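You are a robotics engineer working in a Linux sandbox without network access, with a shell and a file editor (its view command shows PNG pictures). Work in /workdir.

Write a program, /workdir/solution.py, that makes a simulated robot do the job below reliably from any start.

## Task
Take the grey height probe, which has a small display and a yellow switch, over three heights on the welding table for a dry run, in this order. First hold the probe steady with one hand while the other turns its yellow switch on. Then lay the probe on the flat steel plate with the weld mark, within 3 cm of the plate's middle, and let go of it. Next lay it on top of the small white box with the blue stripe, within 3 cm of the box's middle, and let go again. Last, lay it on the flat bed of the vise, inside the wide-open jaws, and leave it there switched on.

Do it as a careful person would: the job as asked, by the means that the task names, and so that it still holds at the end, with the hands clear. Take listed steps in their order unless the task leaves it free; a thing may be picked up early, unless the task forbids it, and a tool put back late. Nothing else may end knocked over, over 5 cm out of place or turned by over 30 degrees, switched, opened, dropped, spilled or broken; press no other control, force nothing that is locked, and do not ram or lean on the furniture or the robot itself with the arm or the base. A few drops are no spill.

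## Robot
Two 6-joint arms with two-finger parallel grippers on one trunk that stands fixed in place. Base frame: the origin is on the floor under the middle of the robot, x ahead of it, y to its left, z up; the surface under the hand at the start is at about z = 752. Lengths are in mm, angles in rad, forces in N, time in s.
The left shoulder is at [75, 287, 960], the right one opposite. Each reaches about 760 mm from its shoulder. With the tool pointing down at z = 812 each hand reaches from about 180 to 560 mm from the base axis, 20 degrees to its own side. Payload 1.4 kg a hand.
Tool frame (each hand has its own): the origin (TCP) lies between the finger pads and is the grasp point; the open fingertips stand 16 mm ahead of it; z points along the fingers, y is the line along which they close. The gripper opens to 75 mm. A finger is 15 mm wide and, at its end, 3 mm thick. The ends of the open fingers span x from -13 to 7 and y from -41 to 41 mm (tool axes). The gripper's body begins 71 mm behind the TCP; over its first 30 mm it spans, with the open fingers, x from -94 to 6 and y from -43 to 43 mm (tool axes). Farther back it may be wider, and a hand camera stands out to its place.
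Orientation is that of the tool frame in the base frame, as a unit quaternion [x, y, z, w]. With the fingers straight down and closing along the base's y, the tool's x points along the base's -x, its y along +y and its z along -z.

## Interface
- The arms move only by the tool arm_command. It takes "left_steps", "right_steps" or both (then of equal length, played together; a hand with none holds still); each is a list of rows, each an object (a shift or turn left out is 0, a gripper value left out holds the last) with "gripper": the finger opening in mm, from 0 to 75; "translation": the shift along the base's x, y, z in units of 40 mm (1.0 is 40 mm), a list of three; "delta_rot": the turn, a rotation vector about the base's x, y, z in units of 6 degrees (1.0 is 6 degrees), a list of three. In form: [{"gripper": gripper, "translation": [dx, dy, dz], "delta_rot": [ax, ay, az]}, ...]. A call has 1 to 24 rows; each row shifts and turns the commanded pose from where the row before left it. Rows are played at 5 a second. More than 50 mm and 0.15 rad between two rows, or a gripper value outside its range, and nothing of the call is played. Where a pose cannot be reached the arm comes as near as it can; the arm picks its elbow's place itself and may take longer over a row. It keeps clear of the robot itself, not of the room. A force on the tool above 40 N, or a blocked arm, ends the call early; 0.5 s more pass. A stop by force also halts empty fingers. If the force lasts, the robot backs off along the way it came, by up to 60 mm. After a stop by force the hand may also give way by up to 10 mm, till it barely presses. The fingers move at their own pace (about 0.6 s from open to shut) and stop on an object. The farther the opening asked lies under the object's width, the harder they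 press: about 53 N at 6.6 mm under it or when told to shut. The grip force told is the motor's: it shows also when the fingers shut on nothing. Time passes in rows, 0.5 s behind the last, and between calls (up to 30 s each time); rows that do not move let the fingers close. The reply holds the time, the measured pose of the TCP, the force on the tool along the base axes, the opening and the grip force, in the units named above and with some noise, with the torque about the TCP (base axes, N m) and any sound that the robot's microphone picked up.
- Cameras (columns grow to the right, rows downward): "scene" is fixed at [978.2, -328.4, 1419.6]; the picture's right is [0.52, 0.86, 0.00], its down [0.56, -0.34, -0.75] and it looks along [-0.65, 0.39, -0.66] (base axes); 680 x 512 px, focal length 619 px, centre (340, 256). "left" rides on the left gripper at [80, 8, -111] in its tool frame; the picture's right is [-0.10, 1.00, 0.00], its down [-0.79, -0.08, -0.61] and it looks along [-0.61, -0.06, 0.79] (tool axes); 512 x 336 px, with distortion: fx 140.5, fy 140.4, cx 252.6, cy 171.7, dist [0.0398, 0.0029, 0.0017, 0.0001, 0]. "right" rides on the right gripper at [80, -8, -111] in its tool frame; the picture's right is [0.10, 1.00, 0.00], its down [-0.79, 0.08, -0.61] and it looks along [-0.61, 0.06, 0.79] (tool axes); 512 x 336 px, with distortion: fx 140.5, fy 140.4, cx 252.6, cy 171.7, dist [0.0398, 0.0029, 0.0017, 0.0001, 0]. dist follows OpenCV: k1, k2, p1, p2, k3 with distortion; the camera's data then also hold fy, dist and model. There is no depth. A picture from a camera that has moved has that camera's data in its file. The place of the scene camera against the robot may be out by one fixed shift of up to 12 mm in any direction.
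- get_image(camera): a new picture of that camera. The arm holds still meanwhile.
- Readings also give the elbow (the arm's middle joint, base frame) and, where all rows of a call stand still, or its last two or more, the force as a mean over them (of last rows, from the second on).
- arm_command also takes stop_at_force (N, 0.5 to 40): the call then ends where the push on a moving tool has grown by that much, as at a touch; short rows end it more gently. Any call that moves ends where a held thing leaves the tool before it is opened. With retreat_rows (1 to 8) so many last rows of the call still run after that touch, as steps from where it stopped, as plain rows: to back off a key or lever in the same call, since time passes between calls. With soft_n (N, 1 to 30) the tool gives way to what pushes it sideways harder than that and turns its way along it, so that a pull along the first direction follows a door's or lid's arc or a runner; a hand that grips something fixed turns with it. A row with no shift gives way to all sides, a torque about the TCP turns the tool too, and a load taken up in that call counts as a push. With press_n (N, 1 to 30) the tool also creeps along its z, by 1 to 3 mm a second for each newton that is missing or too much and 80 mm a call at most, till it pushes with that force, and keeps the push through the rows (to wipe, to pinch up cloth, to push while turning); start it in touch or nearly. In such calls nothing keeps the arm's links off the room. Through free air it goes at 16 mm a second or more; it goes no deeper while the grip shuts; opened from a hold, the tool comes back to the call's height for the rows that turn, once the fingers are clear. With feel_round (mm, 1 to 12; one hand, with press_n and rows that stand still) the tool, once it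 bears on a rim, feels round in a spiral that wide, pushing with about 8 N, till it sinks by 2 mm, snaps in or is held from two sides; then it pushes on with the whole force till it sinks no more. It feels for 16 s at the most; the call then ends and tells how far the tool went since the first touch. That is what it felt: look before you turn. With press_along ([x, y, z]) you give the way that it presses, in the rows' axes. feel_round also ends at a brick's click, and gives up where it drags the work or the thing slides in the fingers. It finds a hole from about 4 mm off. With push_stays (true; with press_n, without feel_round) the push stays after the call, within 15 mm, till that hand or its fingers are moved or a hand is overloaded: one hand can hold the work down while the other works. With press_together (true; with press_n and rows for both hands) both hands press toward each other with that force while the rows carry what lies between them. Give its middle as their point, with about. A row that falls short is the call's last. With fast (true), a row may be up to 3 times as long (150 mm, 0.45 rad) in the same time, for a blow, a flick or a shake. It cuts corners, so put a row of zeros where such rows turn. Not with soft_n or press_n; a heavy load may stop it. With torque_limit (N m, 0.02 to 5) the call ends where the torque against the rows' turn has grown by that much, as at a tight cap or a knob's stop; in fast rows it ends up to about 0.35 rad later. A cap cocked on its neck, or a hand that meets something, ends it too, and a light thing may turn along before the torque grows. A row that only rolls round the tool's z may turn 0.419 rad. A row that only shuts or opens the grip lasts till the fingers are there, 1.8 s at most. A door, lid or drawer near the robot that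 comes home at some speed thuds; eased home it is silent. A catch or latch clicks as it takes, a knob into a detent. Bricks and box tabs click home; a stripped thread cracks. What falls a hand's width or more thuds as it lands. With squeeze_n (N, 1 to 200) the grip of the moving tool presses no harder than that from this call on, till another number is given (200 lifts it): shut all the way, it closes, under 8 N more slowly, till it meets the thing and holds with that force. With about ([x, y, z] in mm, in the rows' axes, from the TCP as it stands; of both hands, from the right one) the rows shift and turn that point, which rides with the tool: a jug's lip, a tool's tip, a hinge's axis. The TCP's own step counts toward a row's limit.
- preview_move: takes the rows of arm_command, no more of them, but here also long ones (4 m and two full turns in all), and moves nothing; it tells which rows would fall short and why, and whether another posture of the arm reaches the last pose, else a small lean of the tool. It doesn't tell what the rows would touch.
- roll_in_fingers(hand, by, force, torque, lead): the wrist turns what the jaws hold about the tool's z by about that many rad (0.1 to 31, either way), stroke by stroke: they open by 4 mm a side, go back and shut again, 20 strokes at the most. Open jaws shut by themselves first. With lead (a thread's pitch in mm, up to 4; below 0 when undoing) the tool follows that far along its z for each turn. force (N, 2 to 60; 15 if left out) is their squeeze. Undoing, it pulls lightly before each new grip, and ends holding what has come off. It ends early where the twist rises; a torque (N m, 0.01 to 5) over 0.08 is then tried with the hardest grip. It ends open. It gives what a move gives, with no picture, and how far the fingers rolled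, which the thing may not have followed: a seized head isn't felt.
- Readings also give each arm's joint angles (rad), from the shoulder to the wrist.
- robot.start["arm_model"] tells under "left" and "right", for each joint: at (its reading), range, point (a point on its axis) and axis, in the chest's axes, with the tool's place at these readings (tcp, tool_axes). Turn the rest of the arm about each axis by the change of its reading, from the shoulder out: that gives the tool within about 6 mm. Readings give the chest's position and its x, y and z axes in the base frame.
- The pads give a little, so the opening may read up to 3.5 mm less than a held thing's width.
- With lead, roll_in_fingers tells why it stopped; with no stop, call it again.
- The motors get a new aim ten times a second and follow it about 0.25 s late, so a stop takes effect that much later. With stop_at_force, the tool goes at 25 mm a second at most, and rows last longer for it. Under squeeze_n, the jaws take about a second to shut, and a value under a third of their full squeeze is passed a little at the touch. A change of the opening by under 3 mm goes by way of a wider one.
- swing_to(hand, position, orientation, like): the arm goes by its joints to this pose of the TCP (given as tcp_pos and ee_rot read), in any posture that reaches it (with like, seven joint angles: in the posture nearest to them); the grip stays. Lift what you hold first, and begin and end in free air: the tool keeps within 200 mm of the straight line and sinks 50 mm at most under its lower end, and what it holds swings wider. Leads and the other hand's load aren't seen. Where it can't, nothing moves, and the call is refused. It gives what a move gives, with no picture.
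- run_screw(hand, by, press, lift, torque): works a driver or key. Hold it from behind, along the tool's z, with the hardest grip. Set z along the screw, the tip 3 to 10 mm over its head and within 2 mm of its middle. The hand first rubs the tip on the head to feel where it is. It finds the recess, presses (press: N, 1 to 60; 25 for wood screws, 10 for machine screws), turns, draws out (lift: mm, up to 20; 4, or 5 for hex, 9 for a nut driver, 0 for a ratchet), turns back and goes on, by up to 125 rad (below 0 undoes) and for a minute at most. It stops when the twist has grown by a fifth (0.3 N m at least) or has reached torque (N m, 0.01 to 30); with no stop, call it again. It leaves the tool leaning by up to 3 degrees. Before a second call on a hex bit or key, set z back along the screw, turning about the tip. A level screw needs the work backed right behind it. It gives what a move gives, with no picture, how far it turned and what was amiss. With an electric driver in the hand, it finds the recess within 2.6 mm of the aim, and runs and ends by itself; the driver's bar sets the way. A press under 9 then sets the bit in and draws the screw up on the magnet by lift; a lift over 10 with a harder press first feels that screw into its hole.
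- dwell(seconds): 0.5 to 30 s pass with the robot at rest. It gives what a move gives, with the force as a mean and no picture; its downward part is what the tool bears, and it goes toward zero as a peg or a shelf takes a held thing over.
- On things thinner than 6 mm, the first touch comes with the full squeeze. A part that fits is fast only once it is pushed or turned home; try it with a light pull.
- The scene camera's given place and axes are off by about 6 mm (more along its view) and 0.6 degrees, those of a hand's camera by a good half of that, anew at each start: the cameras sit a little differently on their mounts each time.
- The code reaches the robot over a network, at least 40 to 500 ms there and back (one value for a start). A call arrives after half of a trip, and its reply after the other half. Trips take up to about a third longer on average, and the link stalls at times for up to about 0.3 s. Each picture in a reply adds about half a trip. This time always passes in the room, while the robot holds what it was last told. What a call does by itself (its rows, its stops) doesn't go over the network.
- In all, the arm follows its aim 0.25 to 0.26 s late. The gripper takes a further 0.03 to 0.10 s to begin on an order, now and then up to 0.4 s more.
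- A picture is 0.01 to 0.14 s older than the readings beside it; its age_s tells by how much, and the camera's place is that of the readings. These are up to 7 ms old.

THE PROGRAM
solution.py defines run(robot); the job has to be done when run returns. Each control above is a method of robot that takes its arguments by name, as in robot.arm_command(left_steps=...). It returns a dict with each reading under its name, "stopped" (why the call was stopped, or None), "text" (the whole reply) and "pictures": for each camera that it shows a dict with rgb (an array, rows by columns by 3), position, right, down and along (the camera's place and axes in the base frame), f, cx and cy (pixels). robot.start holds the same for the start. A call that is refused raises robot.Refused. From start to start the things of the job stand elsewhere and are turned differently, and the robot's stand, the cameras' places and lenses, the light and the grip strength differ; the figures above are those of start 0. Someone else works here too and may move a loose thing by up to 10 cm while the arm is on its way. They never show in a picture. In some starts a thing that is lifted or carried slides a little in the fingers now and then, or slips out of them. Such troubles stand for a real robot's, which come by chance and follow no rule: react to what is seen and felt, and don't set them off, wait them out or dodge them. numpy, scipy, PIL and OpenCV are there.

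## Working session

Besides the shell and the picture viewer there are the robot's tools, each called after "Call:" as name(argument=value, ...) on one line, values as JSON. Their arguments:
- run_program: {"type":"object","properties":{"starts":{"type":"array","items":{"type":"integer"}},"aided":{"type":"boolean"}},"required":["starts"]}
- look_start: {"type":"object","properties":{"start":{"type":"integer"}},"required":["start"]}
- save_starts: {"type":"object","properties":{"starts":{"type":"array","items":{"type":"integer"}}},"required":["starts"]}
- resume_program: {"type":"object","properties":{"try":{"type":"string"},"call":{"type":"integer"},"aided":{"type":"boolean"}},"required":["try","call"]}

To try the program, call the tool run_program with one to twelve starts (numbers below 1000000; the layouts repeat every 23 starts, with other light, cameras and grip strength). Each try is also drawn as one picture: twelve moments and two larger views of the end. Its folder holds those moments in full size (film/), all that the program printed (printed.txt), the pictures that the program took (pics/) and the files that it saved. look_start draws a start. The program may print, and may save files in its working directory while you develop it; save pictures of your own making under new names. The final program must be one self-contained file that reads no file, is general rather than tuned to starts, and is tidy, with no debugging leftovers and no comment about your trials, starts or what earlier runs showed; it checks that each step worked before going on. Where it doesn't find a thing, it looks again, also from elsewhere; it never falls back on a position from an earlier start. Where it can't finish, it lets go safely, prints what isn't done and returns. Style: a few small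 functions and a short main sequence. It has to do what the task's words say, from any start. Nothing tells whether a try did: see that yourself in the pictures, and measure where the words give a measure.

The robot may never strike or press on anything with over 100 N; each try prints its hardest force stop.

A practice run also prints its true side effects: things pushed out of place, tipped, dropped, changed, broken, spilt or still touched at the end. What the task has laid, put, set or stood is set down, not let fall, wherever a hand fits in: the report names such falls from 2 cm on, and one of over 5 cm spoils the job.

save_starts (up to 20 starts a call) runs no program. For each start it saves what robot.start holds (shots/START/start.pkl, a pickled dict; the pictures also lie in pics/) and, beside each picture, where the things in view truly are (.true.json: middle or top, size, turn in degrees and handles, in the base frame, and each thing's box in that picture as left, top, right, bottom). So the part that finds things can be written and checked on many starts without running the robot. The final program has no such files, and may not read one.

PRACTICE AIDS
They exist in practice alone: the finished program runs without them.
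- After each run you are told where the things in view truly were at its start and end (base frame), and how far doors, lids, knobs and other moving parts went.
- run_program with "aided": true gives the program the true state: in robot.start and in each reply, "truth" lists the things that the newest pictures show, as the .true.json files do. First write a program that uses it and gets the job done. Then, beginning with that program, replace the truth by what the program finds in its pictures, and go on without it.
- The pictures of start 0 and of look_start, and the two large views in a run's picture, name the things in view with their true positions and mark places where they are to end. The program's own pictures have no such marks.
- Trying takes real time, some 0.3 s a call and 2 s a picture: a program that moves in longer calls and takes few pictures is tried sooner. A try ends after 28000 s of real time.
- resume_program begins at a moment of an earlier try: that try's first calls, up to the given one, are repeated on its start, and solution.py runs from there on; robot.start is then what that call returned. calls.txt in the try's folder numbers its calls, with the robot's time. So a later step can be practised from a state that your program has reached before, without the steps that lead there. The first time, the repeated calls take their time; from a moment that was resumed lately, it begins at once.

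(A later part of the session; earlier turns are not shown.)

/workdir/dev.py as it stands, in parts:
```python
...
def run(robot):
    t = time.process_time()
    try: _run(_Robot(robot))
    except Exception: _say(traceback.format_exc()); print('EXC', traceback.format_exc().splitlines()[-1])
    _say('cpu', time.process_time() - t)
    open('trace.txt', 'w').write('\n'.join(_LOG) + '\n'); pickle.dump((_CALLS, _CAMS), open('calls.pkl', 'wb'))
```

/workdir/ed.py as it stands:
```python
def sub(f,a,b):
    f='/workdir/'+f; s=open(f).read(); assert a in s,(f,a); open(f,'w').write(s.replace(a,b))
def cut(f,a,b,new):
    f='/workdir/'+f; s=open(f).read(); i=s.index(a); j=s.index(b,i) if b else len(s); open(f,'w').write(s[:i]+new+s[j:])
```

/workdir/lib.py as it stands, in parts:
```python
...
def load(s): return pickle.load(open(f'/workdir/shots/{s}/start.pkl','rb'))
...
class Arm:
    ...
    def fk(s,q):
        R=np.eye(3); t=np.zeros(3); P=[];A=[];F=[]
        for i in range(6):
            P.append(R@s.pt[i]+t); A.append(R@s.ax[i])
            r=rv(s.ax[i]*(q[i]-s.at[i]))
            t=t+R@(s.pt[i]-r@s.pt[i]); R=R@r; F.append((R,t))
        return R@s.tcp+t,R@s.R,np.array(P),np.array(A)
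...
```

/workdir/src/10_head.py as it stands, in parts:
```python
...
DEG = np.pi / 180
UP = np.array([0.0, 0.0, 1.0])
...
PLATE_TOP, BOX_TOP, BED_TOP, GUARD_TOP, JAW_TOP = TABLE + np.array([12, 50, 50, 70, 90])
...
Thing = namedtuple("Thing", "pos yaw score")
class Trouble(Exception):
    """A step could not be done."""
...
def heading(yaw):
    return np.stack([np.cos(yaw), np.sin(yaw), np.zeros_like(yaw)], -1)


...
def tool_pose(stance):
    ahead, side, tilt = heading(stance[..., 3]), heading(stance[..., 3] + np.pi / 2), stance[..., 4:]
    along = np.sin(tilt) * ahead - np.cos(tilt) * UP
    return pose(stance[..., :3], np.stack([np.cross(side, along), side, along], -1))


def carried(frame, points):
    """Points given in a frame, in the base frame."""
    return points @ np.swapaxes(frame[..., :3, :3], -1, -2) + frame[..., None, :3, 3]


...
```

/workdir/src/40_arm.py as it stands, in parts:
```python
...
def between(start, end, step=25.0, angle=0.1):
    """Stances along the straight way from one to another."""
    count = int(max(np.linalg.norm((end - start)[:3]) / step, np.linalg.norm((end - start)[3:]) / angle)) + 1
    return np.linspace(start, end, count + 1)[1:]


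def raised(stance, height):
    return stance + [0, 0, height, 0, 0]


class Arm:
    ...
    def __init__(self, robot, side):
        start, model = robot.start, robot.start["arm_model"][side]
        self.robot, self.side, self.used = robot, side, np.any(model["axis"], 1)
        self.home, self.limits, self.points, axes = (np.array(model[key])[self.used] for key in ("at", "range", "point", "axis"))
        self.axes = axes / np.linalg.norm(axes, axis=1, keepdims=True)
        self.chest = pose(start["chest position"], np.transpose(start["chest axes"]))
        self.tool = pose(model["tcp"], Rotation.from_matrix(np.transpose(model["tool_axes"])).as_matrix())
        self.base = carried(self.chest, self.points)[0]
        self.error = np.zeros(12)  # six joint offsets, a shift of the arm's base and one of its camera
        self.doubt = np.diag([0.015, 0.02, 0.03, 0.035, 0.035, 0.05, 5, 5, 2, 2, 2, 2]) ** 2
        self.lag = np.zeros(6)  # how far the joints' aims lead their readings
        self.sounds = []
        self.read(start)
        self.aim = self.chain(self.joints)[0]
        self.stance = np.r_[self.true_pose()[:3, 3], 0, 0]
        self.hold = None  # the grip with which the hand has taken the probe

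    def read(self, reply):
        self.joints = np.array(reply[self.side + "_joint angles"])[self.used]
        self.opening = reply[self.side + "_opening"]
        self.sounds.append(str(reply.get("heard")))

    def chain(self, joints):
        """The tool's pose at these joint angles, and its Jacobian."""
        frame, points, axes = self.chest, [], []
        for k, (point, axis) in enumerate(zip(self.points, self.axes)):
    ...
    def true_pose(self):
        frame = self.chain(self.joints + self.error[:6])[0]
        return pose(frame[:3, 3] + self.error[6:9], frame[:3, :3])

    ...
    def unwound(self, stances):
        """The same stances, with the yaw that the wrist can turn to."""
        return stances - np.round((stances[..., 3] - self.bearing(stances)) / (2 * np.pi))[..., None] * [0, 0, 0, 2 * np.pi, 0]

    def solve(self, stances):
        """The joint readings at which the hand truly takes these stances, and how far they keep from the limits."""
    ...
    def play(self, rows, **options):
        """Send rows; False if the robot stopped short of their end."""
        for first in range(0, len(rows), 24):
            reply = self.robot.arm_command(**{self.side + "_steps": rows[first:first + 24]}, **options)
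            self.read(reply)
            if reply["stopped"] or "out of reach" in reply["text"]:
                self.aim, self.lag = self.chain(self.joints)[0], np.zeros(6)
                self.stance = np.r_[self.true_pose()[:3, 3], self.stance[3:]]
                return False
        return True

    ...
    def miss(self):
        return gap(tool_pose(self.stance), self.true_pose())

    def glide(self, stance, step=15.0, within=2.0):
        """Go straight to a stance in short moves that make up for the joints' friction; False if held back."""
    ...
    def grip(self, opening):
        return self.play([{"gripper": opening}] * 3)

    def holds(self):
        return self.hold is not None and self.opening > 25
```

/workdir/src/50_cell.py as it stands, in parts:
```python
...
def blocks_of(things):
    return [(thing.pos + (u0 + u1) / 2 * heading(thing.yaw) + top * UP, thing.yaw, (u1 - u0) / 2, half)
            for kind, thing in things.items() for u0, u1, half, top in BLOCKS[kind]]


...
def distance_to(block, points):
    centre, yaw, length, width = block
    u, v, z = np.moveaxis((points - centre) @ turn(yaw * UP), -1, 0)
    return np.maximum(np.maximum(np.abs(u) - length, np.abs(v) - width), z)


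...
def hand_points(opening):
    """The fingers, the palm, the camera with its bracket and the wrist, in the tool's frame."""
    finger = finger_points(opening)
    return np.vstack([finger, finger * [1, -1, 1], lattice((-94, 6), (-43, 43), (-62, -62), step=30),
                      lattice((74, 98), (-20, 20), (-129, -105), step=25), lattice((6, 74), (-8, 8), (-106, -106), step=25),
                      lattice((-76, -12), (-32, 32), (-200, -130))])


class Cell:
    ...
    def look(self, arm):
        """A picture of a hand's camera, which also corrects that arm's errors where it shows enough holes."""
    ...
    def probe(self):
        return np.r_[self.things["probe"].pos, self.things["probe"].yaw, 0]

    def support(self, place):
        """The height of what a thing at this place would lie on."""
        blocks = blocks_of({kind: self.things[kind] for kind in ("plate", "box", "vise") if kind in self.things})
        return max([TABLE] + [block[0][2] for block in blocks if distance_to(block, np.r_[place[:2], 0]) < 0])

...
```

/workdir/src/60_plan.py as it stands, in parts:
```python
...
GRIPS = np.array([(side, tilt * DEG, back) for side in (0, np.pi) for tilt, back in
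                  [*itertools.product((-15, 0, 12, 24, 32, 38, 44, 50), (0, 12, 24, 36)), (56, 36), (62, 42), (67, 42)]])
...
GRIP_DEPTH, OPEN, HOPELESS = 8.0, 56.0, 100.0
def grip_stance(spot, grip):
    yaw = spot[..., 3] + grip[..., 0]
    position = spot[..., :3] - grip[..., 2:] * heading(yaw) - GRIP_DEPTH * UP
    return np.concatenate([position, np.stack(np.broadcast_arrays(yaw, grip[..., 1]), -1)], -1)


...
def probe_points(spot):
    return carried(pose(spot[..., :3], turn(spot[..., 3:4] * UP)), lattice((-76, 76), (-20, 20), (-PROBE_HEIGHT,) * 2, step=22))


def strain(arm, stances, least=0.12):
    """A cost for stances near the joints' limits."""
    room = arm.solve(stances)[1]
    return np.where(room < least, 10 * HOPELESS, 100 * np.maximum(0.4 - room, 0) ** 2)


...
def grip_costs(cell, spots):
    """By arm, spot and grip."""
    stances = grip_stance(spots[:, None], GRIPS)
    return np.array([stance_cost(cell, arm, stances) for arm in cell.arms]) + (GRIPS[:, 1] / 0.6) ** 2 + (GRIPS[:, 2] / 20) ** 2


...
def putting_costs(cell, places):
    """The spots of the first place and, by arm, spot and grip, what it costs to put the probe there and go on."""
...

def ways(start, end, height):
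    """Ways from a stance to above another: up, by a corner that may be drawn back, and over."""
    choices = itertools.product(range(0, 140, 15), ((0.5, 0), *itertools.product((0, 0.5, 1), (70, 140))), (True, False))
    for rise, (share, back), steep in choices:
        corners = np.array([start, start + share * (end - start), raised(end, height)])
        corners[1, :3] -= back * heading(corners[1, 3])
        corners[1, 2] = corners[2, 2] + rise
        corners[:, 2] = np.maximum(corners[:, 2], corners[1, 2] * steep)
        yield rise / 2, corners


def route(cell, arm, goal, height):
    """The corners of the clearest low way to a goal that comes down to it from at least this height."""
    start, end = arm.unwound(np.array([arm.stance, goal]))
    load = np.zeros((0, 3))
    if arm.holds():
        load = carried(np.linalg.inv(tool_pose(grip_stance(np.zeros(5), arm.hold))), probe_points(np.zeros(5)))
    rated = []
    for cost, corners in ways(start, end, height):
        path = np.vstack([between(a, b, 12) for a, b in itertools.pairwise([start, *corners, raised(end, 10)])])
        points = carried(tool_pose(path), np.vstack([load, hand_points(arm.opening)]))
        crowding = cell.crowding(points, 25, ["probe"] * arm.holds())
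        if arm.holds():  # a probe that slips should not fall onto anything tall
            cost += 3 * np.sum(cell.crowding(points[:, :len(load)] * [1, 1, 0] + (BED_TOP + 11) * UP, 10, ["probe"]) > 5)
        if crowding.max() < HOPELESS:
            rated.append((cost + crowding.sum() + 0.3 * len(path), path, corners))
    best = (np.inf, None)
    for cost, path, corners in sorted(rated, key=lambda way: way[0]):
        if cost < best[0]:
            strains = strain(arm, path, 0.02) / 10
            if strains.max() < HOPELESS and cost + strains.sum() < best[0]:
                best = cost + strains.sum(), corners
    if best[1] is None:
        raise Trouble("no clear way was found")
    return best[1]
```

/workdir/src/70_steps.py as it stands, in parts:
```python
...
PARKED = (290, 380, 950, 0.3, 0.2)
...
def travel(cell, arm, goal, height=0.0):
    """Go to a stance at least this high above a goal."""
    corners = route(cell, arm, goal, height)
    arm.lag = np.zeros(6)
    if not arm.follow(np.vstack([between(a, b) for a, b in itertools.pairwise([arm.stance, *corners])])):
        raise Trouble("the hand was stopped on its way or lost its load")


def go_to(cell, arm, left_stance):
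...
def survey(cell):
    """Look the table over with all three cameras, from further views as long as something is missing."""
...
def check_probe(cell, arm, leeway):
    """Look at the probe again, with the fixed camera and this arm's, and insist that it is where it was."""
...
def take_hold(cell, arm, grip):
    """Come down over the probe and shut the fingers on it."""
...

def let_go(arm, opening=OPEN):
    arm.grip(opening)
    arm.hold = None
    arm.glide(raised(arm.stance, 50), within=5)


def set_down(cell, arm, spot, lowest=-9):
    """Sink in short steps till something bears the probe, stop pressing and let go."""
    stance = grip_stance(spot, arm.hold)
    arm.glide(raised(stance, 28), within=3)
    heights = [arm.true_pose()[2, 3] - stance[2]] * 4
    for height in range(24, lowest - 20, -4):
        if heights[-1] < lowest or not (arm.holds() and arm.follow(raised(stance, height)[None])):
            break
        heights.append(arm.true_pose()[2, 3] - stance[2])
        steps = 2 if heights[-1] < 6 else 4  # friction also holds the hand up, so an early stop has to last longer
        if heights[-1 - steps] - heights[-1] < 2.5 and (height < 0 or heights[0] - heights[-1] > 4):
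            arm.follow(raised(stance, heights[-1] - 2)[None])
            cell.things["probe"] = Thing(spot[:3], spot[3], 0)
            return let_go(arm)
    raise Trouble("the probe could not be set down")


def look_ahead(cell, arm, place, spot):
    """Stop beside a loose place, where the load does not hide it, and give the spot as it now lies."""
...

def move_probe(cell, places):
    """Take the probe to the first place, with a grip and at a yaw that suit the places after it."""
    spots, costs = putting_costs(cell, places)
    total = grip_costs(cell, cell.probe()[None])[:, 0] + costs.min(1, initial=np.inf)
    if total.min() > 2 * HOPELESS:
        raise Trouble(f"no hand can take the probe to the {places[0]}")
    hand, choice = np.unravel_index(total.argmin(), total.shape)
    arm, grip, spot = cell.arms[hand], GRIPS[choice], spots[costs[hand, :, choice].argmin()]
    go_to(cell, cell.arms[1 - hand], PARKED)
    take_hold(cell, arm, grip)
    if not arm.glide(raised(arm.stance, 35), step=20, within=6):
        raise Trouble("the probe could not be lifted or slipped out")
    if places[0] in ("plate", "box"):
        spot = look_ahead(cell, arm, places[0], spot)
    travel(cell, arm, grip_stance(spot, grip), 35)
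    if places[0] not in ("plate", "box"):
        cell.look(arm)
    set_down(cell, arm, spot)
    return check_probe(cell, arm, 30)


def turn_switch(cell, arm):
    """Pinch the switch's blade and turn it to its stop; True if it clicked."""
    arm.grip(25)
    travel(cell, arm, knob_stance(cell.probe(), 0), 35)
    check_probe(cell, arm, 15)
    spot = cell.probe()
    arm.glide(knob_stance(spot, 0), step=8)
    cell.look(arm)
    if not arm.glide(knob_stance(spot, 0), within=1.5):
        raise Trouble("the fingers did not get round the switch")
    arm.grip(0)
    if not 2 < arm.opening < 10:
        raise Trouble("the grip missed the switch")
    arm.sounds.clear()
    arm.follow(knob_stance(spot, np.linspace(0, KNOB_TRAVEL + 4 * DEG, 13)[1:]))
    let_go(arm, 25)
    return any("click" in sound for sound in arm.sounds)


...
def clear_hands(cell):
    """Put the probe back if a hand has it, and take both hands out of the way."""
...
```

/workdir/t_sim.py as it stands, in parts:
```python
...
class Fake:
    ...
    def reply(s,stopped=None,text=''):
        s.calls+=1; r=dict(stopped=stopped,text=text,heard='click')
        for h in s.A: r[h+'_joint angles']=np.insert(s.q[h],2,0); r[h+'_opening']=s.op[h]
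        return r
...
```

```bash
cd /workdir; cat t_sim.py; cat sim.sh; cat dev.py; cat ed.py; cat tr.py; cat ev.py; cat build.py
```

```text
"""Offline stand-in: ideal arms, true perception. usage: t_sim.py a b [v] [seed]"""
import sys,time,glob,copy
import lib
exec(open('/workdir/t_plan.py').read().split("if __name__")[0])
class Fake:
    class Refused(Exception): pass
    def __init__(s,n,seed):
        s.cell,s.front=world(n); s.start=load(n); s.T=dict(s.cell.things); s.rng=np.random.default_rng(seed*100+n); s.seed=seed
        s.A={h:lib.Arm(s.start,h) for h in('left','right')}; s.q={h:np.array(s.start[h+'_joint angles'])[[0,1,3,4,5,6]] for h in s.A}
        s.aim={h:s.A[h].fk(s.q[h])[:2] for h in s.A}; s.op={h:75. for h in s.A}; s.held=None; s.calls=0; s.rows=0; s.log=[]; s.top=0; s.room=99; s.slips=2 if seed else 0
    def reply(s,stopped=None,text=''):
        s.calls+=1; r=dict(stopped=stopped,text=text,heard='click')
        for h in s.A: r[h+'_joint angles']=np.insert(s.q[h],2,0); r[h+'_opening']=s.op[h]
        return r
    def dwell(s,seconds): return s.reply()
    def arm_command(s,**k):
        h='left' if 'left_steps' in k else 'right'
        for row in k[h+'_steps']:
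            s.rows+=1; p,R=s.aim[h]; p=p+40*np.array(row.get('translation',[0,0,0])); R=lib.rv(6*DEG*np.array(row.get('delta_rot',[0,0,0])))@R; s.aim[h]=p,R
            if s.held and s.held[0]==h:
                F=pose(p,R)@s.held[1]; s.cell.things=s.T; low=s.cell.support(F[:3,3])+30-F[2,3]
                if 0<low<30: p=p+low*UP; F[2,3]+=low
                s.T['probe']=Thing(F[:3,3],np.arctan2(F[1,0],F[0,0]),1); s.top=max(s.top,F[2,3]-782)
                if s.slips and low<-20 and s.rng.random()<0.02:
                    s.slips-=1; s.held=None; s.op[h]=0; t=s.T['probe']; q=t.pos+np.r_[s.rng.normal(0,10,2),0]; q[2]=s.cell.support(q)+30
                    s.T['probe']=Thing(q,t.yaw+s.rng.normal(0,.2),1); s.log.append(f'SLIP{q}'); return s.reply('slip')
            s.q[h],e=s.A[h].ik(p,R,s.q[h])
            if e>3: s.log.append(f'REACH{e:.0f}'); s.aim[h]=s.A[h].fk(s.q[h])[:2]; return s.reply(text='out of reach')
            pts=carried(pose(p,R),hand_points(s.op[h]))
            s.room=min([s.room]+[distance_to(b,pts).min() for b in blocks_of({a:b for a,b in s.T.items() if a!='probe'})])
            if 'gripper' in row:
                g=row['gripper']; t=s.T['probe']; loc=(p-t.pos)@turn(t.yaw*UP)
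                if g==0 and s.op[h]>41 and abs(loc[1])<8 and -15<loc[2]<0:
                    s.held=h,np.linalg.inv(pose(p,R))@pose(t.pos,turn(t.yaw*UP)); s.op[h]=39.7; s.top=0; s.log.append(f'{h[0].upper()}{np.arccos(min(1,-R[2,2]))/DEG:.0f}/{abs(loc[0]):.0f}')
                elif g==0 and 10<s.op[h]<30 and abs(loc[0]-KNOB_AT)<9: s.op[h]=5.5; s.log.append('KNOB')
                elif g>0:
                    if s.held and s.held[0]==h: s.held=None; s.log.append(f'z{s.top:.0f}>{t.pos[:2]}{t.yaw/DEG:.0f} |')
                    s.op[h]=g
                elif s.op[h] not in(39.7,5.5): s.op[h]=0
        return s.reply()
def _ov(s):
    f=s.robot; s.corner=f.cell.corner; s.holes|=f.cell.holes
    nodes=np.dstack([(np.dstack(np.indices(s.holes.shape))-20)*PITCH+s.corner,0*s.holes])
    s.holes|=np.any([distance_to(b,nodes)<10 for b in blocks_of({'probe':f.p0})],0)&~np.any([distance_to(b,nodes)<8 for b in blocks_of(f.T)],0)
def _loc(s,kind,cameras,reach=None):
    t=s.robot.T[kind]
    if reach and np.hypot(*(t.pos-s.things[kind].pos)[:2])>reach: return False
    s.things[kind]=t; return True
class _Cam:
    def mark(s,c,l): pass
Cell.overview=lambda s:(_ov(s),_Cam())[1]; Cell.look=lambda s,a:_Cam(); Cell.locate=_loc
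if 'reads_on' in globals(): reads_on=lambda *a: 'KNOB' in F.log
_init=Trouble.__init__
def _t(s,m): F.log.append('!'+m); _init(s,m)
Trouble.__init__=_t
for n in (eval(sys.argv[1])):
    F=Fake(n,int(sys.argv[2]) if sys.argv[2:] else 0); F.p0=F.T['probe']; t=time.time(); run(F)
    print(n,' '.join(F.log),f'room{F.room:.0f} {F.calls}c {F.rows/5:.0f}s cpu{time.time()-t:.0f}',flush=True)
export OMP_NUM_THREADS=1; (python3 t_sim.py "$1[0::2]" $2 > tmp/a.txt 2>&1 &  python3 t_sim.py "$1[1::2]" $2 > tmp/b.txt 2>&1; wait); cat tmp/a.txt tmp/b.txt | sed 's/\([0-9]\)\. */\1 /g; s/\[ */[/g; s/ \]/]/g; s/ | R40\/46 KNOB z0>[^|]*|/ K/' | cut -c1-${3:-330}


# ================================================================ development trace
import pickle, time, traceback, functools
np.set_printoptions(precision=1, suppress=True, linewidth=220)
_LOG, _CALLS, _DEPTH, _CAMS = [], [], [0], []
def _say(*a): _LOG.append('  ' * _DEPTH[0] + ' '.join(str(x) for x in a))
def _fmt(x):
    if isinstance(x, Arm): return x.side
    if isinstance(x, Thing): return f'{x.pos} {x.yaw/DEG:.0f}d s={x.score:.2f}'
    if isinstance(x, np.ndarray):
        if x.shape == (5,): return str(x / [1, 1, 1, DEG, DEG])
        if x.shape == (3,): return str(x / [DEG, DEG, 1])
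        return '' if x.size != 10 else str(x[0] / [1, 1, 1, DEG, DEG]) + str(x[1] / [1, 1, 1, DEG, DEG])
    if isinstance(x, (Cell, Camera)) or isinstance(x, list) and x and isinstance(x[0], Camera): return ''
    return str(x)
def _trace(f, after=None):
    @functools.wraps(f)
    def g(*a, **k):
        if after is None: _say(f'#{len(_CALLS)}', f.__name__, *[_fmt(x) for x in a])
        _DEPTH[0] += 1
        try: r = f(*a, **k)
        except Trouble as t: _say('TROUBLE', t); raise
        finally: _DEPTH[0] -= 1
        if after: _say(f'#{len(_CALLS)}', f.__name__, after(r, *a))
        return r
    return g
for _n in ('survey', 'travel', 'take_hold', 'set_down', 'move_probe', 'switch_on', 'has_moved', 'recover', 'turn_switch', 'lay_on', 'clear_hands', 'let_go'):
    if _n in globals(): globals()[_n] = _trace(globals()[_n])
route = _trace(route, lambda r, *a: _fmt(r))
if 'blade_angle' in globals(): blade_angle = _trace(blade_angle, lambda r, *a: None if r is None else round(r / DEG))
Arm.glide = _trace(Arm.glide, lambda r, s, *a: f'{s.side} {_fmt(s.stance)} {r} miss {s.miss()[:3]} {s.miss()[3:]/DEG}')
Arm.grip = _trace(Arm.grip, lambda r, s, *a: f'{s.side} {a} -> {s.opening}')
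Arm.learn = _trace(Arm.learn, lambda r, s, m, n: f'{s.side} {r} {m[:3]} {m[3:]/DEG} mount {s.error[9:]}')
def _located(r, s, k, cams, *a):
    _CAMS.append((len(_CALLS), k, {a: tuple(b) for a, b in s.things.items()}, [dict(c.__dict__, rgb=c.number, marks=cv2.imencode('.png', c.marks)[1]) for c in cams]))
    return f'{k} {a} {r} ' + (_fmt(s.things[k]) if r else '') + _truth(k, s)
Cell.locate = _trace(Cell.locate, _located)
_picture = Cell.picture
def _numbered(s, name):
    c = _picture(s, name); c.number = (len(_CALLS), name); return c
Cell.picture = _numbered
_TRUE = {}
def _truth(k, s):
    t = _TRUE.get({'probe': 'laser height probe', 'plate': 'weld test plate', 'box': 'nozzle box', 'vise': 'vise bed', 'guard': 'clear spatter guard'}[k])
    if not t: return ''
    return f" TRUE {np.array(t.get('centre', t.get('top'))) + np.r_[wrap(s.corner - [23, 20], 50), 0]} {t['yaw']} tilt {t.get('tilt')} sw {_TRUE.get('probe switch', {}).get('now')}"
class _Robot:
    def __init__(s, r): s.r, s.start, s.Refused = r, r.start, r.Refused
    def __getattr__(s, n):
        def call(**k):
            r = getattr(s.r, n)(**k)
            _CALLS.append((n, k, {a: b for a, b in r.items() if a != 'pictures'}))
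            for t in r.get('truth') or []: _TRUE[t['name']] = t
            extra = [l for l in r['text'].split('\n') if l and (l.split(':')[0] not in r or l.split(':')[0] in ('stopped', 'sound')) and 'joints allow' not in l and l != 'taken']
            if extra: _say(f'#{len(_CALLS)} t={r.get("time")} !!', extra)
            return r
        return call
_run = run
def run(robot):
    t = time.process_time()
    try: _run(_Robot(robot))
    except Exception: _say(traceback.format_exc()); print('EXC', traceback.format_exc().splitlines()[-1])
    _say('cpu', time.process_time() - t)
    open('trace.txt', 'w').write('\n'.join(_LOG) + '\n'); pickle.dump((_CALLS, _CAMS), open('calls.pkl', 'wb'))
def sub(f,a,b):
    f='/workdir/'+f; s=open(f).read(); assert a in s,(f,a); open(f,'w').write(s.replace(a,b))
def cut(f,a,b,new):
    f='/workdir/'+f; s=open(f).read(); i=s.index(a); j=s.index(b,i) if b else len(s); open(f,'w').write(s[:i]+new+s[j:])
"""compact trace: tr.py run starts... [-v]"""
import sys,re,glob
import numpy as np
r=sys.argv[1]
for d in sorted(glob.glob(f'/workdir/runs/{r}_start*')):
    if sys.argv[2:] and d.split('start')[1] not in sys.argv[2:]: continue
    out=[]
    for l in open(d+'/trace.txt'):
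        s=l.strip(); n=s.split()[0] if s else ''
        if ' locate ' in s:
            m=re.search(r'locate (\w+) \((.*?),?\) (\w+) (?:\[(.*?)\] (-?\d+)d s=([\d.]+))?(?: TRUE \[(.*?)\] ([-\d.]+) tilt (\S+) sw (\S+))?',s)
            k,reach,ok,p,y,sc,tp,ty,tilt,sw=m.groups()
            if ok!='True': out.append(f'{n} NOT {k}({reach})'); continue
            if not tp: continue
            e=np.array(p.split(),float)-np.array(tp.split(),float); dy=(float(y)-float(ty)+90)%180-90
            if k=='vise': e[1]+=13.5
            lim=22 if k=='guard' else 5
            if np.hypot(*e[:2])>lim or abs(dy)>4 or float(sc)<0.65 and k!='guard' or k=='probe' and (abs(e[2]-15)>3 or tilt not in('0',)): out.append(f'{n} {k}({reach}) err{e.round(0)} {dy:.0f}d s{sc} tilt{tilt}')
        elif 'TROUBLE' in s:
            if not out or out[-1]!=s: out.append(s)
        elif '!!' in s or 'learn' in s and 'False' in s or 'glide' in s and 'False' in s or 'Error' in s or 'reads_on' in s: out.append(s[:170])
        elif 'take_hold' in s: out.append(n+re.sub(r'\s+',' ',s.split('take_hold')[1]).replace('.',''))
        elif 'lay_on' in s or 'switch_on' in s: out.append(s.split()[-1].upper())
    print(d.split('/')[-1],'; '.join(out))
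"""ev.py run: events from truth"""
import pickle,numpy as np,sys,glob
from scipy.spatial.transform import Rotation as R
np.set_printoptions(precision=0,suppress=True,linewidth=200)
for d in sorted(glob.glob(f'runs/{sys.argv[1]}_start*')):
    C,_=pickle.load(open(d+'/calls.pkl','rb')); last={}; print(d)
    for i,(n,k,r) in enumerate(C):
        if r.get('heard'): print('  ',i+1,'heard',r['heard'])
        if r.get('stopped'): print('  ',i+1,r['time'],r['stopped'][:70])
        for t in r.get('truth') or []:
            if t['name'] in('laser height probe','weld test plate','nozzle box','clear spatter guard'):
                p=np.r_[t['centre'],t['yaw'],t.get('tilt') or 0]; q=last.get(t['name'])
                if q is not None and np.abs(p-q).max()>2 and 'v' in sys.argv and i<70: print('  ',i+1,n,r['time'],t['name'],p,np.array(r['left_tcp_pos']),np.array(r['right_tcp_pos']),r['left_opening'])
                last[t['name']]=p
import sys,glob
s=''.join(open(f).read() for f in sorted(glob.glob('/workdir/src/[0-9]*.py')))
if 'final' not in sys.argv: s+=open('/workdir/dev.py').read()
open('/workdir/solution.py','w').write(s); print(len(s.splitlines()),'lines')
```

```bash
cd /workdir; cat t_plan.py | head -40; time bash sim.sh '[1,4,10,0,11,2]' 2 700
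```

```text
import sys,time,glob
from lib import load,truth
exec(''.join(open(f).read() for f in sorted(glob.glob('/workdir/src/[0-9]*.py'))))
np.set_printoptions(precision=0,suppress=True,linewidth=200)
class RB: pass
NM={'probe':'laser height probe','plate':'weld test plate','box':'nozzle box','vise':'vise bed','guard':'clear spatter guard'}
def world(s):
    r=RB(); r.start=load(s); c=Cell(r); c.corner=np.array([23,20.]); T={}
    for k in range(s%23,100,23): T={**truth(k),**T}
    for k,n in NM.items():
        if n not in T: continue
        t=T[n]; p=np.array(t.get('centre',t.get('top'))); y=t['yaw']*DEG
        if k=='vise': p=p+[0,-13.5,0]; y+=np.pi
        if k=='guard': p=p-17*heading(y+np.pi/2)
        p[2]=KINDS[k].top; c.things[k]=Thing(p,y,1)
    if 'guard' not in c.things: c.things['guard']=Thing(c.things['vise'].pos+[-90,-213,20],-96*DEG,1)
    cam=Camera(r.start['pictures']['scene']); f=fit_grid(cam,spot_holes(cam,WORK_AREA,600),cam.pos,c.corner,2*DEG,24)
    cam.move(f[0]-np.r_[np.round(f[0][:2]/50)*50,0,0,0,0],cam.pos); sp=spot_holes(cam,WORK_AREA,600); sp=sp[np.hypot(*wrap(sp[:,:2]-c.corner,PITCH).T)<3.5]; xs,n=np.unique(np.round((sp[:,0]-23)/50)*50+23,return_counts=True); front=xs[n>2].min()
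    nodes=np.dstack([(np.dstack(np.indices(c.holes.shape))-20)*PITCH+c.corner,0*c.holes])
    c.holes=(nodes[...,0]>=front-1)&~np.any([distance_to(b,nodes)<8 for b in blocks_of(c.things)],0)
    if 'pendant stop button' in T:
        b=np.array(T['pendant stop button']['centre']); c.holes&=distance_to((np.r_[b[:2]+[-10,130],850],-52*DEG,150,110),nodes)>8
    return c,front
if __name__=='__main__':
  for s in range(int(sys.argv[1]),int(sys.argv[2])):
    c,front=world(s); places=['switch','plate','box','vise']; o=f'{s} f{front:.0f} probe{c.things["probe"].pos[:2]}'; t=time.time()
    for k in range(4):
        spots,costs=putting_costs(c,places[k:])
        total=grip_costs(c,spot_of(c.things['probe'])[None])[:,0]+costs.min(1,initial=np.inf)
        h,g=np.unravel_index(total.argmin(),total.shape); spot=spots[costs[h,:,g].argmin()]; arm=c.arms[h]
        o+=f' | {"LR"[h]} {GRIPS[g]/[DEG,DEG,1]} c{total.min():.0f} -> {spot[:2]} {wrap(spot[3])/DEG:.0f}'
        arm.stance=grip_stance(spot_of(c.things['probe']),GRIPS[g]); ld=carried(np.linalg.inv(tool_pose(arm.stance)),probe_points(spot_of(c.things['probe'])))
        try: R=route(c,arm,grip_stance(spot,GRIPS[g]),25,40,ld); o+=f' z{R[1,2]-22-752:.0f}'+(' in' if np.hypot(*(R[0]-arm.stance)[:2])>1 else '')
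        except Trouble: o+=' NOWAY'
        c.things['probe']=Thing(spot[:3],spot[3],0)
    print(o,f'{time.time()-t:.0f}s',flush=True)
Gave up: no clear way was found.
Gave up: no clear way was found.
Not done: switch the probe on, lay the probe on the plate, lay the probe on the box, lay the probe on the vise.
1 L50/0 SLIP[627 94 782] !the hand was stopped on its way or lost its load !no clear way was found !no clear way was found !no clear way was found !no clear way was found !no clear way was found !no clear way was found !no clear way was found !no clear way was found !no clear way was found !no clear way was found !no clear way was found room7 25c 40s cpu18
Gave up: no clear way was found.
Gave up: no clear way was found.
Not done: switch the probe on, lay the probe on the plate, lay the probe on the box, lay the probe on the vise.
10 L50/0 SLIP[684 130 782] !the hand was stopped on its way or lost its load !no clear way was found !no clear way was found !no clear way was found !no clear way was found !no clear way was found !no clear way was found !no clear way was found !no clear way was found !no clear way was found !no clear way was found !no clear way was found room6 24c 30s cpu18
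Gave up: no clear way was found.
Not done: lay the probe on the box, lay the probe on the vise.
11 L50/0 z35>[400 -20]-120 K R0/0 z47>[366 -223]-79 | R0/0 SLIP[486 -198 782] !the hand was stopped on its way or lost its load !no clear way was found !no clear way was found !no clear way was found !no clear way was found !no clear way was found room4 136c 176s cpu14
Gave up: no clear way was found.
Gave up: no clear way was found.
Not done: switch the probe on, lay the probe on the plate, lay the probe on the box, lay the probe on the vise.
4 L50/0 SLIP[596 128 782] !the hand was stopped on its way or lost its load REACH16 REACH5 !the hand was stopped on its way or lost its load !no clear way was found !no clear way was found !no clear way was found !no clear way was found !no clear way was found !no clear way was found !no clear way was found !no clear way was found !no clear way was found !no clear way was found room62 23c 36s cpu14
Gave up: no clear way was found.
Not done: lay the probe on the box, lay the probe on the vise.
0 L50/36 z35>[460 -160]-90 K R0/0 z47>[363 63]-31 | R0/0 SLIP[373 74 794] !the probe could not be lifted or slipped out R0/0 SLIP[309 -154 782] !the probe could not be set down !no clear way was found !no clear way was found !no clear way was found !no clear way was found room4 157c 196s cpu13
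2 L12/0 z35>[420 240]-105 K L0/0 SLIP[380 199 782] !the hand was stopped on its way or lost its load L0/0 SLIP[282 -63 782] !the hand was stopped on its way or lost its load L0/36 z47>[262 10]32 | R0/0 z85>[261 -184]131 | L24/1 z87>[491 -4]-180 | room-2 215c 233s cpu17
real	0m52.367s
user	1m37.274s
sys	0m0.735s
```

```bash
cd /workdir; cat > tmp/e1.py <<'EOF'
from ed import *
sub('src/40_arm.py','    return stance + [0, 0, height, 0, 0]','    return stance + np.multiply.outer(height, [0, 0, 1, 0, 0])')
cut('src/60_plan.py','def ways(','def route(','''def plan_move(cell, places):
    """The arm, grip and spot for taking the probe to the first place that best suit the places after it; or None."""
    spots, costs = putting_costs(cell, places)
    total = grip_costs(cell, cell.probe()[None])[:, 0] + costs.min(1, initial=np.inf)
    hand, choice = np.unravel_index(total.argmin(), total.shape)
    if total.min() < 2 * HOPELESS:
        return cell.arms[hand], GRIPS[choice], spots[costs[hand, :, choice].argmin()]
    return None


def ways(start, end):
    """Ways from one stance to another: up, by a corner that may be drawn back, and over."""
    choices = itertools.product(range(0, 190, 15), ((0.5, 0), *itertools.product((0, 0.5, 1), (70, 140))), (True, False))
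    for rise, (share, back), steep in choices:
        corners = np.array([start, start + share * (end - start), end])
        corners[1, :3] -= back * heading(corners[1, 3])
        corners[1, 2] = min(start[2], end[2]) + rise
        corners[:, 2] = np.maximum(corners[:, 2], corners[1, 2] * steep)
        yield rise / 2, corners


''')
cut('src/60_plan.py','    rated = []','    best = (np.inf, None)','''    rated = []
    for cost, corners in ways(start, raised(end, height)):
        path = np.vstack([start, *(between(a, b, 12) for a, b in itertools.pairwise([start, *corners, raised(end, 10)]))])
        points = carried(tool_pose(path), np.vstack([load, hand_points(arm.opening)]))
        crowding = cell.crowding(points, 25, ["probe"] * arm.holds())
        if arm.holds():  # a probe that slips should not fall onto anything tall
            cost += 3 * np.sum(cell.crowding(points[:, :len(load)] * [1, 1, 0] + (BED_TOP + 11) * UP, 10, ["probe"]) > 5)
        if crowding.max() < HOPELESS + crowding[[0, -1]].max():
            rated.append((cost + crowding.sum() + 0.3 * len(path), path[1:], corners))
''')
cut('src/70_steps.py','def let_go(','def set_down(','''def let_go(arm, opening=OPEN):
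    """Open the fingers and raise them, as far as the arm reaches."""
    arm.grip(opening)
    arm.hold = None
    above = raised(arm.stance, [50, 35, 20, 0])
    arm.glide(above[np.argmax(strain(arm, above, 0.02) < HOPELESS)], within=5)


''')
cut('src/70_steps.py','def move_probe(','def turn_switch(','''def carry(cell, place, arm, grip, spot):
    """Pick the probe up, lay it on a spot and see that it lies there."""
    go_to(cell, cell.right if arm is cell.left else cell.left, PARKED)
    take_hold(cell, arm, grip)
    if not arm.glide(raised(arm.stance, 35), step=20, within=6):
        raise Trouble("the probe could not be lifted or slipped out")
    if place in ("plate", "box"):
        spot = look_ahead(cell, arm, place, spot)
    travel(cell, arm, grip_stance(spot, grip), 35)
    if place not in ("plate", "box"):
        cell.look(arm)
    set_down(cell, arm, spot)
    check_probe(cell, arm, 30)


def move_probe(cell, places):
    """Take the probe to the first place, by way of the bare table if no grip suits both ends."""
    for stops in (places, ["table", *places], places):
        plan = plan_move(cell, stops)
        if plan:
            carry(cell, stops[0], *plan)
            if stops is places:
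                return
    raise Trouble(f"no hand can take the probe to the {places[0]}")


''')
sub('dev.py',"'has_moved', 'recover', ","'carry', ")
sub('dev.py',"return '' if x.size != 10 else str(x[0] / [1, 1, 1, DEG, DEG]) + str(x[1] / [1, 1, 1, DEG, DEG])","return '' if x.size != 15 else ''.join(str(r / [1, 1, 1, DEG, DEG]) for r in x)")
sub('dev.py',"            if extra: _say","            extra += [f'{a}: {r[a]}' for a in ('stopped', 'heard') if r.get(a)]\n            if extra: _say")
EOF
python3 - < tmp/e1.py; time bash sim.sh '[1,4,10,0,11,2]' 2 700
```

```text
Gave up: the fingers did not get round the probe.
Not done: switch the probe on, lay the probe on the plate, lay the probe on the box, lay the probe on the vise.
1 L50/0 SLIP[627 94 782] !the hand was stopped on its way or lost its load !the fingers did not get round the probe !the fingers did not get round the probe !the fingers did not get round the probe !the fingers did not get round the probe !the fingers did not get round the probe room7 150c 217s cpu24
Gave up: no clear way was found.
Gave up: no clear way was found.
Not done: switch the probe on, lay the probe on the plate, lay the probe on the box, lay the probe on the vise.
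10 L50/0 SLIP[684 130 782] !the hand was stopped on its way or lost its load !no clear way was found !no clear way was found !no clear way was found !no clear way was found !no clear way was found !no clear way was found !no clear way was found !no clear way was found !no clear way was found !no clear way was found !no clear way was found room6 24c 30s cpu21
11 L50/0 z35>[400 -20]-120 K R0/0 z47>[366 -223]-79 | R0/0 SLIP[486 -198 782] !the hand was stopped on its way or lost its load R50/0 z85>[519 -226]-98 | R50/24 z85>[646 -153]180 | room-26 184c 167s cpu15
Gave up: no clear way was found.
Gave up: no clear way was found.
Not done: switch the probe on, lay the probe on the plate, lay the probe on the box, lay the probe on the vise.
4 L50/0 SLIP[596 128 782] !the hand was stopped on its way or lost its load REACH16 REACH5 !the hand was stopped on its way or lost its load !no clear way was found !no clear way was found !no clear way was found !no clear way was found !no clear way was found !no clear way was found !no clear way was found !no clear way was found !no clear way was found !no clear way was found room62 23c 36s cpu17
0 L50/36 z35>[460 -160]-90 K R0/0 SLIP[373 74 794] !the hand was stopped on its way or lost its load L0/0 z47>[363 63]-31 | R0/0 SLIP[378 -139 782] !the hand was stopped on its way or lost its load R24/36 z85>[341 -147]-84 | R50/24 z86>[642 -89]-180 | room-18 209c 215s cpu17
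2 L12/0 z35>[420 240]-105 K L0/0 SLIP[380 199 782] !the hand was stopped on its way or lost its load L0/0 SLIP[282 -63 782] !the hand was stopped on its way or lost its load L0/36 z47>[262 10]32 | R0/0 z85>[261 -184]131 | L24/1 z87>[491 -4]-180 | room-2 216c 235s cpu19
real	1m3.488s
user	1m56.677s
sys	0m0.637s
```

```bash
cd /workdir; export OMP_NUM_THREADS=1; cat > tmp/dbg.py <<'EOF'
import sys
sys.argv=['x','[]']
exec(open('/workdir/t_sim.py').read())
np.set_printoptions(precision=2)
def persist(cell, step, *a):
    global C; C=cell
    try: step(cell,*a); return True
    except Trouble as t:
        for k in range(1):
            arm=cell.left; print(t, arm.stance/[1,1,1,DEG,DEG], arm.joints, arm.solve(arm.stance))
            try: clear_hands(cell); survey(cell); step(cell,*a)
            except Trouble as t: print('  ',t, arm.stance/[1,1,1,DEG,DEG], arm.joints, arm.solve(arm.stance), arm.miss())
        raise SystemExit
for n in (1,4,10):
    F=Fake(n,2); F.p0=F.T['probe']
    try: run(F)
    except SystemExit: pass
print(C.left.limits)
EOF
python3 - < tmp/dbg.py
```

```text
the hand was stopped on its way or lost its load [637.63  91.65 809.   -75.    50.  ] [0.38 0.96 1.32 0.01 1.75 0.15] (array([ 0.2 ,  1.33,  0.52,  0.81,  0.82, -0.91]), array(0.03))
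   the fingers did not get round the probe [627.02  93.79 774.    14.26  44.  ] [0.44 1.12 1.1  0.31 2.03 0.53] (array([0.44, 1.12, 1.07, 0.31, 2.03, 0.53]), array(0.59)) [ 6.61 -3.09  8.32 -0.01 -0.02 -0.  ]
the hand was stopped on its way or lost its load [607.79 136.02 808.97 -90.    50.  ] [ 0.34  0.82  1.6  -0.12  1.78  0.18] (array([ 0.12,  1.5 ,  0.15,  1.33,  0.71, -1.37]), array(-1.))
   the hand was stopped on its way or lost its load [585.73 138.3  851.36  17.19  11.46] [ 0.12  1.46  0.03  1.52  0.71 -1.39] (array([0.29, 1.17, 0.53, 1.25, 1.68, 0.58]), array(-1.)) [0.   0.   0.   0.47 0.61 1.78]
the hand was stopped on its way or lost its load [682.24 128.67 809.05 -90.    50.  ] [0.32 1.1  1.03 0.16 1.81 0.21] (array([ 0.12,  1.32,  0.53,  1.05,  0.72, -1.33]), array(-1.))
   no clear way was found [682.24 128.67 859.05 -90.    50.  ] [ 0.12  1.22  0.61  1.11  0.72 -1.32] (array([ 0.12,  1.24,  0.53,  1.13,  0.72, -1.32]), array(-1.)) [85.18 -9.91 26.63 -0.01  0.01 -0.04]
[[-2.58  3.02]
 [-1.54  2.06]
 [ 0.03  3.05]
 [-1.54  1.54]
 [ 0.03  3.11]
 [-2.06  2.06]]
```

```bash
cd /workdir; ls runs | tail -12; cat > tmp/q.py <<'EOF'
import pickle,numpy as np,glob
from scipy.spatial.transform import Rotation as R
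from lib import load
np.set_printoptions(precision=0,suppress=True,linewidth=200)
for d in sorted(glob.glob('runs/01[12]_start*')):
    C,_=pickle.load(open(d+'/calls.pkl','rb')); s=load(int(d.split('start')[1]))
    aim={h:np.array(s[h+'_tcp_pos']) for h in('left','right')}; out={h:[] for h in aim}
    for i,(n,k,r) in enumerate(C):
        if n!='arm_command': continue
        h='left' if 'left_steps' in k else 'right'
        for row in k[h+'_steps']: aim[h]=aim[h]+40*np.array(row.get('translation',[0,0,0]))
        p=np.array(r[h+'_tcp_pos'])
        if r['stopped']: out[h].append(f'STOP'); aim[h]=p; print(r['text'][:300].replace('\n',' | ')) if d.endswith('14') else 0
        elif abs(p[0]-290)<30 and abs(abs(p[1])-380)<30 and p[2]>920: out[h].append(str(p-aim[h]))
    if any('STOP' in o for o in out.values()): print(d,{h:' '.join(o) for h,o in out.items()})
EOF
python3 - < tmp/q.py
```

```text
008_start4
009_start4
010_start14
010_start7
011_start0
011_start1
011_start14
011_start2
012_start0
012_start1
012_start14
012_start2
runs/012_start1 {'left': '[ 2. -0. -1.] [ 1. -0. -1.] [-1. -2. -1.] [-1. -1. -1.] [-1. -2. -1.] [-0. -1. -0.] [-4. -2. -2.] [ 3. -0. -1.] [ 2.  1. -1.] [ 3.  0. -1.] [ 3.  0. -0.] [ 3.  1. -1.]', 'right': '[ 2. -0.  0.] [ 0. -0. -0.] [-1.  2. -1.] [ 1. -0.  0.] [-3.  1. -1.] [ 1. -0. -0.] [-0.  0. -1.] [-4.  0. -0.] [ 1. -1.  1.] [ 0. -2.  0.] [-3. -0.  0.] [ 1. -2.  0.] [ 0. -2.  0.] [-4.  1.  1.] [ 2. -2.  2.] [ 1. -2.  1.] [-5.  1.  1.] [-1. -1.  1.] [-1. -2.  1.] STOP [-4.  2. -1.]'}
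runs/012_start2 {'left': '[ 2.  0. -1.] [ 0.  0. -1.] [ 1. -1. -3.] [ 1.  1. -2.] [-0.  2. -3.] [-1. -1. -3.] [-1. -0. -2.] [-1. -1. -3.] [-1. -0. -3.] [-6. -1. -3.] [-1. -1. -2.] [-1. -0. -3.] [-2.  0. -4.] [-1.  0. -3.] [-1.  2. -5.]', 'right': '[ 1. -0. -0.] [-0. -0. -1.] [-1.  2. -1.] [ 2. -0. -0.] [ 1. -1. -0.] [-2.  0. -1.] [-2.  1. -1.] [-1. -0. -0.] STOP [-2.  3. -1.] [ 3.  1. -1.] [ 2.  1. -1.] [-2.  3. -2.] [ 3.  1. -1.] [ 1.  0. -1.] [-1.  3. -0.] [ 3. -0. -1.] [ 2. -0. -1.] [-2.  2. -1.] [ 3. -0. -1.] [ 2. -1. -1.] STOP [-1. -0.  1.] [ 3. -2.  1.] [ 1. -1.  0.] [-2.  1. -1.]'}
```

```bash
cd /workdir; cat > tmp/e1.py <<'EOF'
from ed import *
sub('src/10_head.py','def carried(','''def stance_of(frame):
    yaw = np.arctan2(-frame[0, 1], frame[1, 1])
    return np.r_[frame[:3, 3], yaw, np.arctan2(frame[:3, 2] @ heading(yaw), -frame[2, 2])]


def carried(''')
sub('src/40_arm.py','''        self.lag = np.zeros(6)  # how far the joints' aims lead their readings
        self.sounds = []
        self.read(start)
        self.aim = self.chain(self.joints)[0]
        self.stance = np.r_[self.true_pose()[:3, 3], 0, 0]
        self.hold = None  # the grip with which the hand has taken the probe
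''','''        self.hold = None  # the grip with which the hand has taken the probe
        self.sounds = []
        self.read(start)
        self.start_over()

    def start_over(self):
        """Take the pose that the hand stands in as the one it is told."""
        self.aim, self.stance = self.chain(self.joints)[0], self.unwound(stance_of(self.true_pose()))
        self.lag = np.zeros(6)  # how far the joints' aims lead their readings
''')
sub('src/40_arm.py','''                self.aim, self.lag = self.chain(self.joints)[0], np.zeros(6)
                self.stance = np.r_[self.true_pose()[:3, 3], self.stance[3:]]
''','''                self.start_over()
''')
sub('t_sim.py',"s.log.append(f'SLIP{q}'); return s.reply('slip')","s.log.append(f'SLIP{q}'); s.aim[h]=s.A[h].fk(s.q[h])[:2]; return s.reply('slip')")
sub('t_sim.py',"q[2]=s.cell.support(q)+30\n","q[2]=s.cell.support(q)+30; y=t.yaw+s.rng.normal(0,.2)\n                    for k in range(400):\n                        if min(distance_to(b,probe_points(np.r_[q,y,0])+UP).min() for a,o in s.T.items() if a not in('probe','plate') for b in blocks_of({a:o}))>0: break\n                        q=t.pos+np.r_[s.rng.normal(0,10+k/4,2),0]; q[2]=s.cell.support(q)+30\n")
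sub('t_sim.py',"Thing(q,t.yaw+s.rng.normal(0,.2),1)","Thing(q,y,1)")
sub('t_sim.py',"F.log.append('!'+m)","F.log.append('!'+('slip' if F.log and F.log[-1][:4]=='SLIP' else m))")
EOF
python3 - < tmp/e1.py; time bash sim.sh 'range(23)' 2 700 | sed 's/!slip//g; s/>\[[^]]*\]-\?[0-9]* |//g'
```

```text
0 L50/36 z35>[460 -160]-90 K R0/0 SLIP[373 74 794]  L0/0 z47 R0/0 SLIP[400 -137 782]  R32/36 z85 R50/24 z85 room-3 202c 213s cpu17
2 L12/0 z35>[420 240]-105 K L0/0 SLIP[380 199 782]  L0/0 SLIP[287 -59 782]  L0/36 z47 R0/0 z85 L24/0 z85 room1 210c 230s cpu19
4 L50/0 SLIP[596 128 782]  L50/0 z35>[440 160]-90 K L0/0 SLIP[390 -0 782]  L0/0 z47 R1/0 z85 R24/12 z85 room-6 204c 210s cpu18
6 L12/0 z35>[380 240]-105 K L0/0 z47 R0/0 SLIP[311 -21 794]  R0/0 SLIP[358 -205 782]  R0/0 z85 R12/12 z85 room3 200c 209s cpu18
8 L50/0 z35>[280 0]-120 K R0/0 SLIP[289 -13 782]  R0/12 SLIP[299 -26 782]  R0/0 z82 R0/0 z85 R50/24 z85 room4 207c 202s cpu16
10 L50/0 SLIP[684 130 782]  L50/0 SLIP[305 -130 782]  R0/0 z35>[320 -120]-90 K R0/0 z47 R0/0 z85 R50/24 z100 room-3 196c 193s cpu20
12 L50/12 SLIP[508 89 782]  L12/0 z35>[380 200]-105 K L0/0 z47 R0/0 z85 R50/24 SLIP[328 -167 832]  R50/24 z85 room4 202c 219s cpu17
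14 L12/0 SLIP[531 183 782]  L12/0 z35>[320 -40]-135 K L0/0 z47 R0/0 z85 L50/24 SLIP[351 -152 832]  L38/36 z85 room3 207c 232s cpu18
16 L0/0 z35>[400 220]-105 K L0/0 SLIP[386 212 782]  L0/0 z47 R0/0 SLIP[260 -73 794]  R0/0 z85 R24/12 z100 room2 201c 195s cpu17
18 L24/0 z35>[440 200]-105 K L0/0 SLIP[376 204 782]  L0/0 z47 R24/0 SLIP[309 162 794]  R24/0 z85 L50/24 z100 room3 212c 235s cpu16
20 L50/0 SLIP[492 89 782]  L24/0 z35>[320 -160]-90 K R0/0 z47 R0/0 z85 R50/24 SLIP[602 -52 832]  R50/24 z85 room4 196c 191s cpu17
22 L50/36 z35>[440 180]-90 K L0/0 SLIP[314 3 782]  R1/0 z47 R1/0 SLIP[334 -76 794]  R1/0 z85 R50/24 z85 room4 202c 195s cpu14
1 L50/0 SLIP[627 94 782]  L44/0 SLIP[601 91 782]  L50/0 z35>[420 100]-75 K L0/0 z47 R0/0 z85 R50/24 z85 room4 206c 220s cpu22
3 L0/0 SLIP[450 -20 782]  L0/0 z35>[420 -40]-135 K L0/0 SLIP[368 46 782]  R24/36 z47 R24/0 z85 L50/24 z85 room1 213c 243s cpu19
5 L0/0 SLIP[422 235 782]  L0/0 z35>[420 200]-90 K L0/0 SLIP[370 205 782]  L0/0 z47 R0/0 z85 R24/12 z85 room3 205c 213s cpu18
7 L0/0 SLIP[459 172 782]  L0/0 z35>[420 40]-75 K L0/0 z47 R0/0 z85 R50/24 SLIP[401 -233 832]  R50/24 z85 room4 197c 201s cpu18
9 L0/12 SLIP[499 199 782]  L0/0 SLIP[352 237 782]  L0/0 z35>[400 260]-105 K L0/0 z47 R0/0 z85 L50/24 z85 room4 209c 221s cpu19
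11 L50/0 z35>[400 -20]-120 K R0/0 z47 R0/0 SLIP[467 -211 782]  R0/0 z85 R50/24 SLIP[643 -160 832]  R32/24 z85 room-14 199c 215s cpu16
13 L50/0 z35>[480 140]-90 K L0/0 z47 R0/0 z85 R50/24 SLIP[511 -21 782]  R44/36 z85 room4 177c 189s cpu13
15 L24/0 SLIP[543 200 782]  L12/0 z35>[380 220]-105 K L0/0 z47 R12/12 SLIP[382 -76 782]  R12/12 z85 R67/42 z85 room3 209c 226s cpu20
17 L50/0 SLIP[478 -23 782]  L24/0 z35>[420 -20]-75 K R0/0 SLIP[376 -118 782]  R0/0 z47 R0/0 z85 R50/24 z100 room-2 202c 189s cpu19
19 L44/12 SLIP[459 58 782]  L0/12 z35>[400 -40]-135 K L0/0 z47 R24/0 SLIP[382 60 794]  R12/24 z85 L50/24 z85 room3 211c 238s cpu17
21 L24/0 z35>[360 0]-120 K R0/0 SLIP[256 -147 782]  R0/0 SLIP[247 -179 782]  R0/0 z47 R0/0 z85 R24/0 z100 room0 201c 181s cpu17
real	3m35.451s
user	6m54.398s
sys	0m2.306s
```

```bash
cd /workdir; export OMP_NUM_THREADS=1; python3 - <<'EOF'
from ed import *
sub('t_sim.py',"            s.room=min([s.room]+[distance_to(b,pts).min() for b in blocks_of({a:b for a,b in s.T.items() if a!='probe'})])\n",
"""            rm,what,pi=min((distance_to(b,pts).min(),a,distance_to(b,pts).argmin()) for a,o in s.T.items() if a!='probe' for b in blocks_of({a:o}))
            if rm<min(0,s.room-1):
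                import traceback; s.log.append(f"<{what}{rm:.0f} pt{hand_points(s.op[h])[pi]} {'/'.join(f.name for f in traceback.extract_stack()[-6:-3])}>")
            s.room=min(s.room,rm)
""")
EOF
bash sim.sh '[11,4,0,10,17]' 2 900 | sed 's/!slip//g; s/>\[[^]]*\]-\?[0-9]* |//g'
```

```text
11 L50/0 z35>[400 -20]-120 K R0/0 z47 R0/0 SLIP[467 -211 782]  <box-5 pt[7 -31 16] carry/take_hold/glide> <box-10 pt[-13 -31 16] carry/take_hold/glide> <box-14 pt[-13 -36 0] carry/take_hold/glide> R0/0 z85 R50/24 SLIP[643 -160 832]  R32/24 z85 room-14 199c 215s cpu17
0 L50/36 z35>[460 -160]-90 K R0/0 SLIP[373 74 794]  L0/0 z47 R0/0 SLIP[400 -137 782]  <box-3 pt[-32 36 0] carry/take_hold/glide> R32/36 z85 R50/24 z85 room-3 202c 213s cpu17
17 L50/0 SLIP[478 -23 782]  L24/0 z35>[420 -20]-75 K R0/0 SLIP[376 -118 782]  <plate-2 pt[-13 -31 16] carry/take_hold/glide> R0/0 z47 R0/0 z85 R50/24 z100 room-2 202c 189s cpu19
4 L50/0 SLIP[596 128 782]  L50/0 z35>[440 160]-90 K L0/0 SLIP[390 -0 782]  <plate-6 pt[7 -31 16] carry/take_hold/glide> L0/0 z47 R1/0 z85 R24/12 z85 room-6 204c 210s cpu18
10 L50/0 SLIP[684 130 782]  <vise-2 pt[7 -51 -52] carry/take_hold/glide> L50/0 SLIP[305 -130 782]  R0/0 z35>[320 -120]-90 K R0/0 z47 R0/0 z85 R50/24 z100 room-3 196c 193s cpu20
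```

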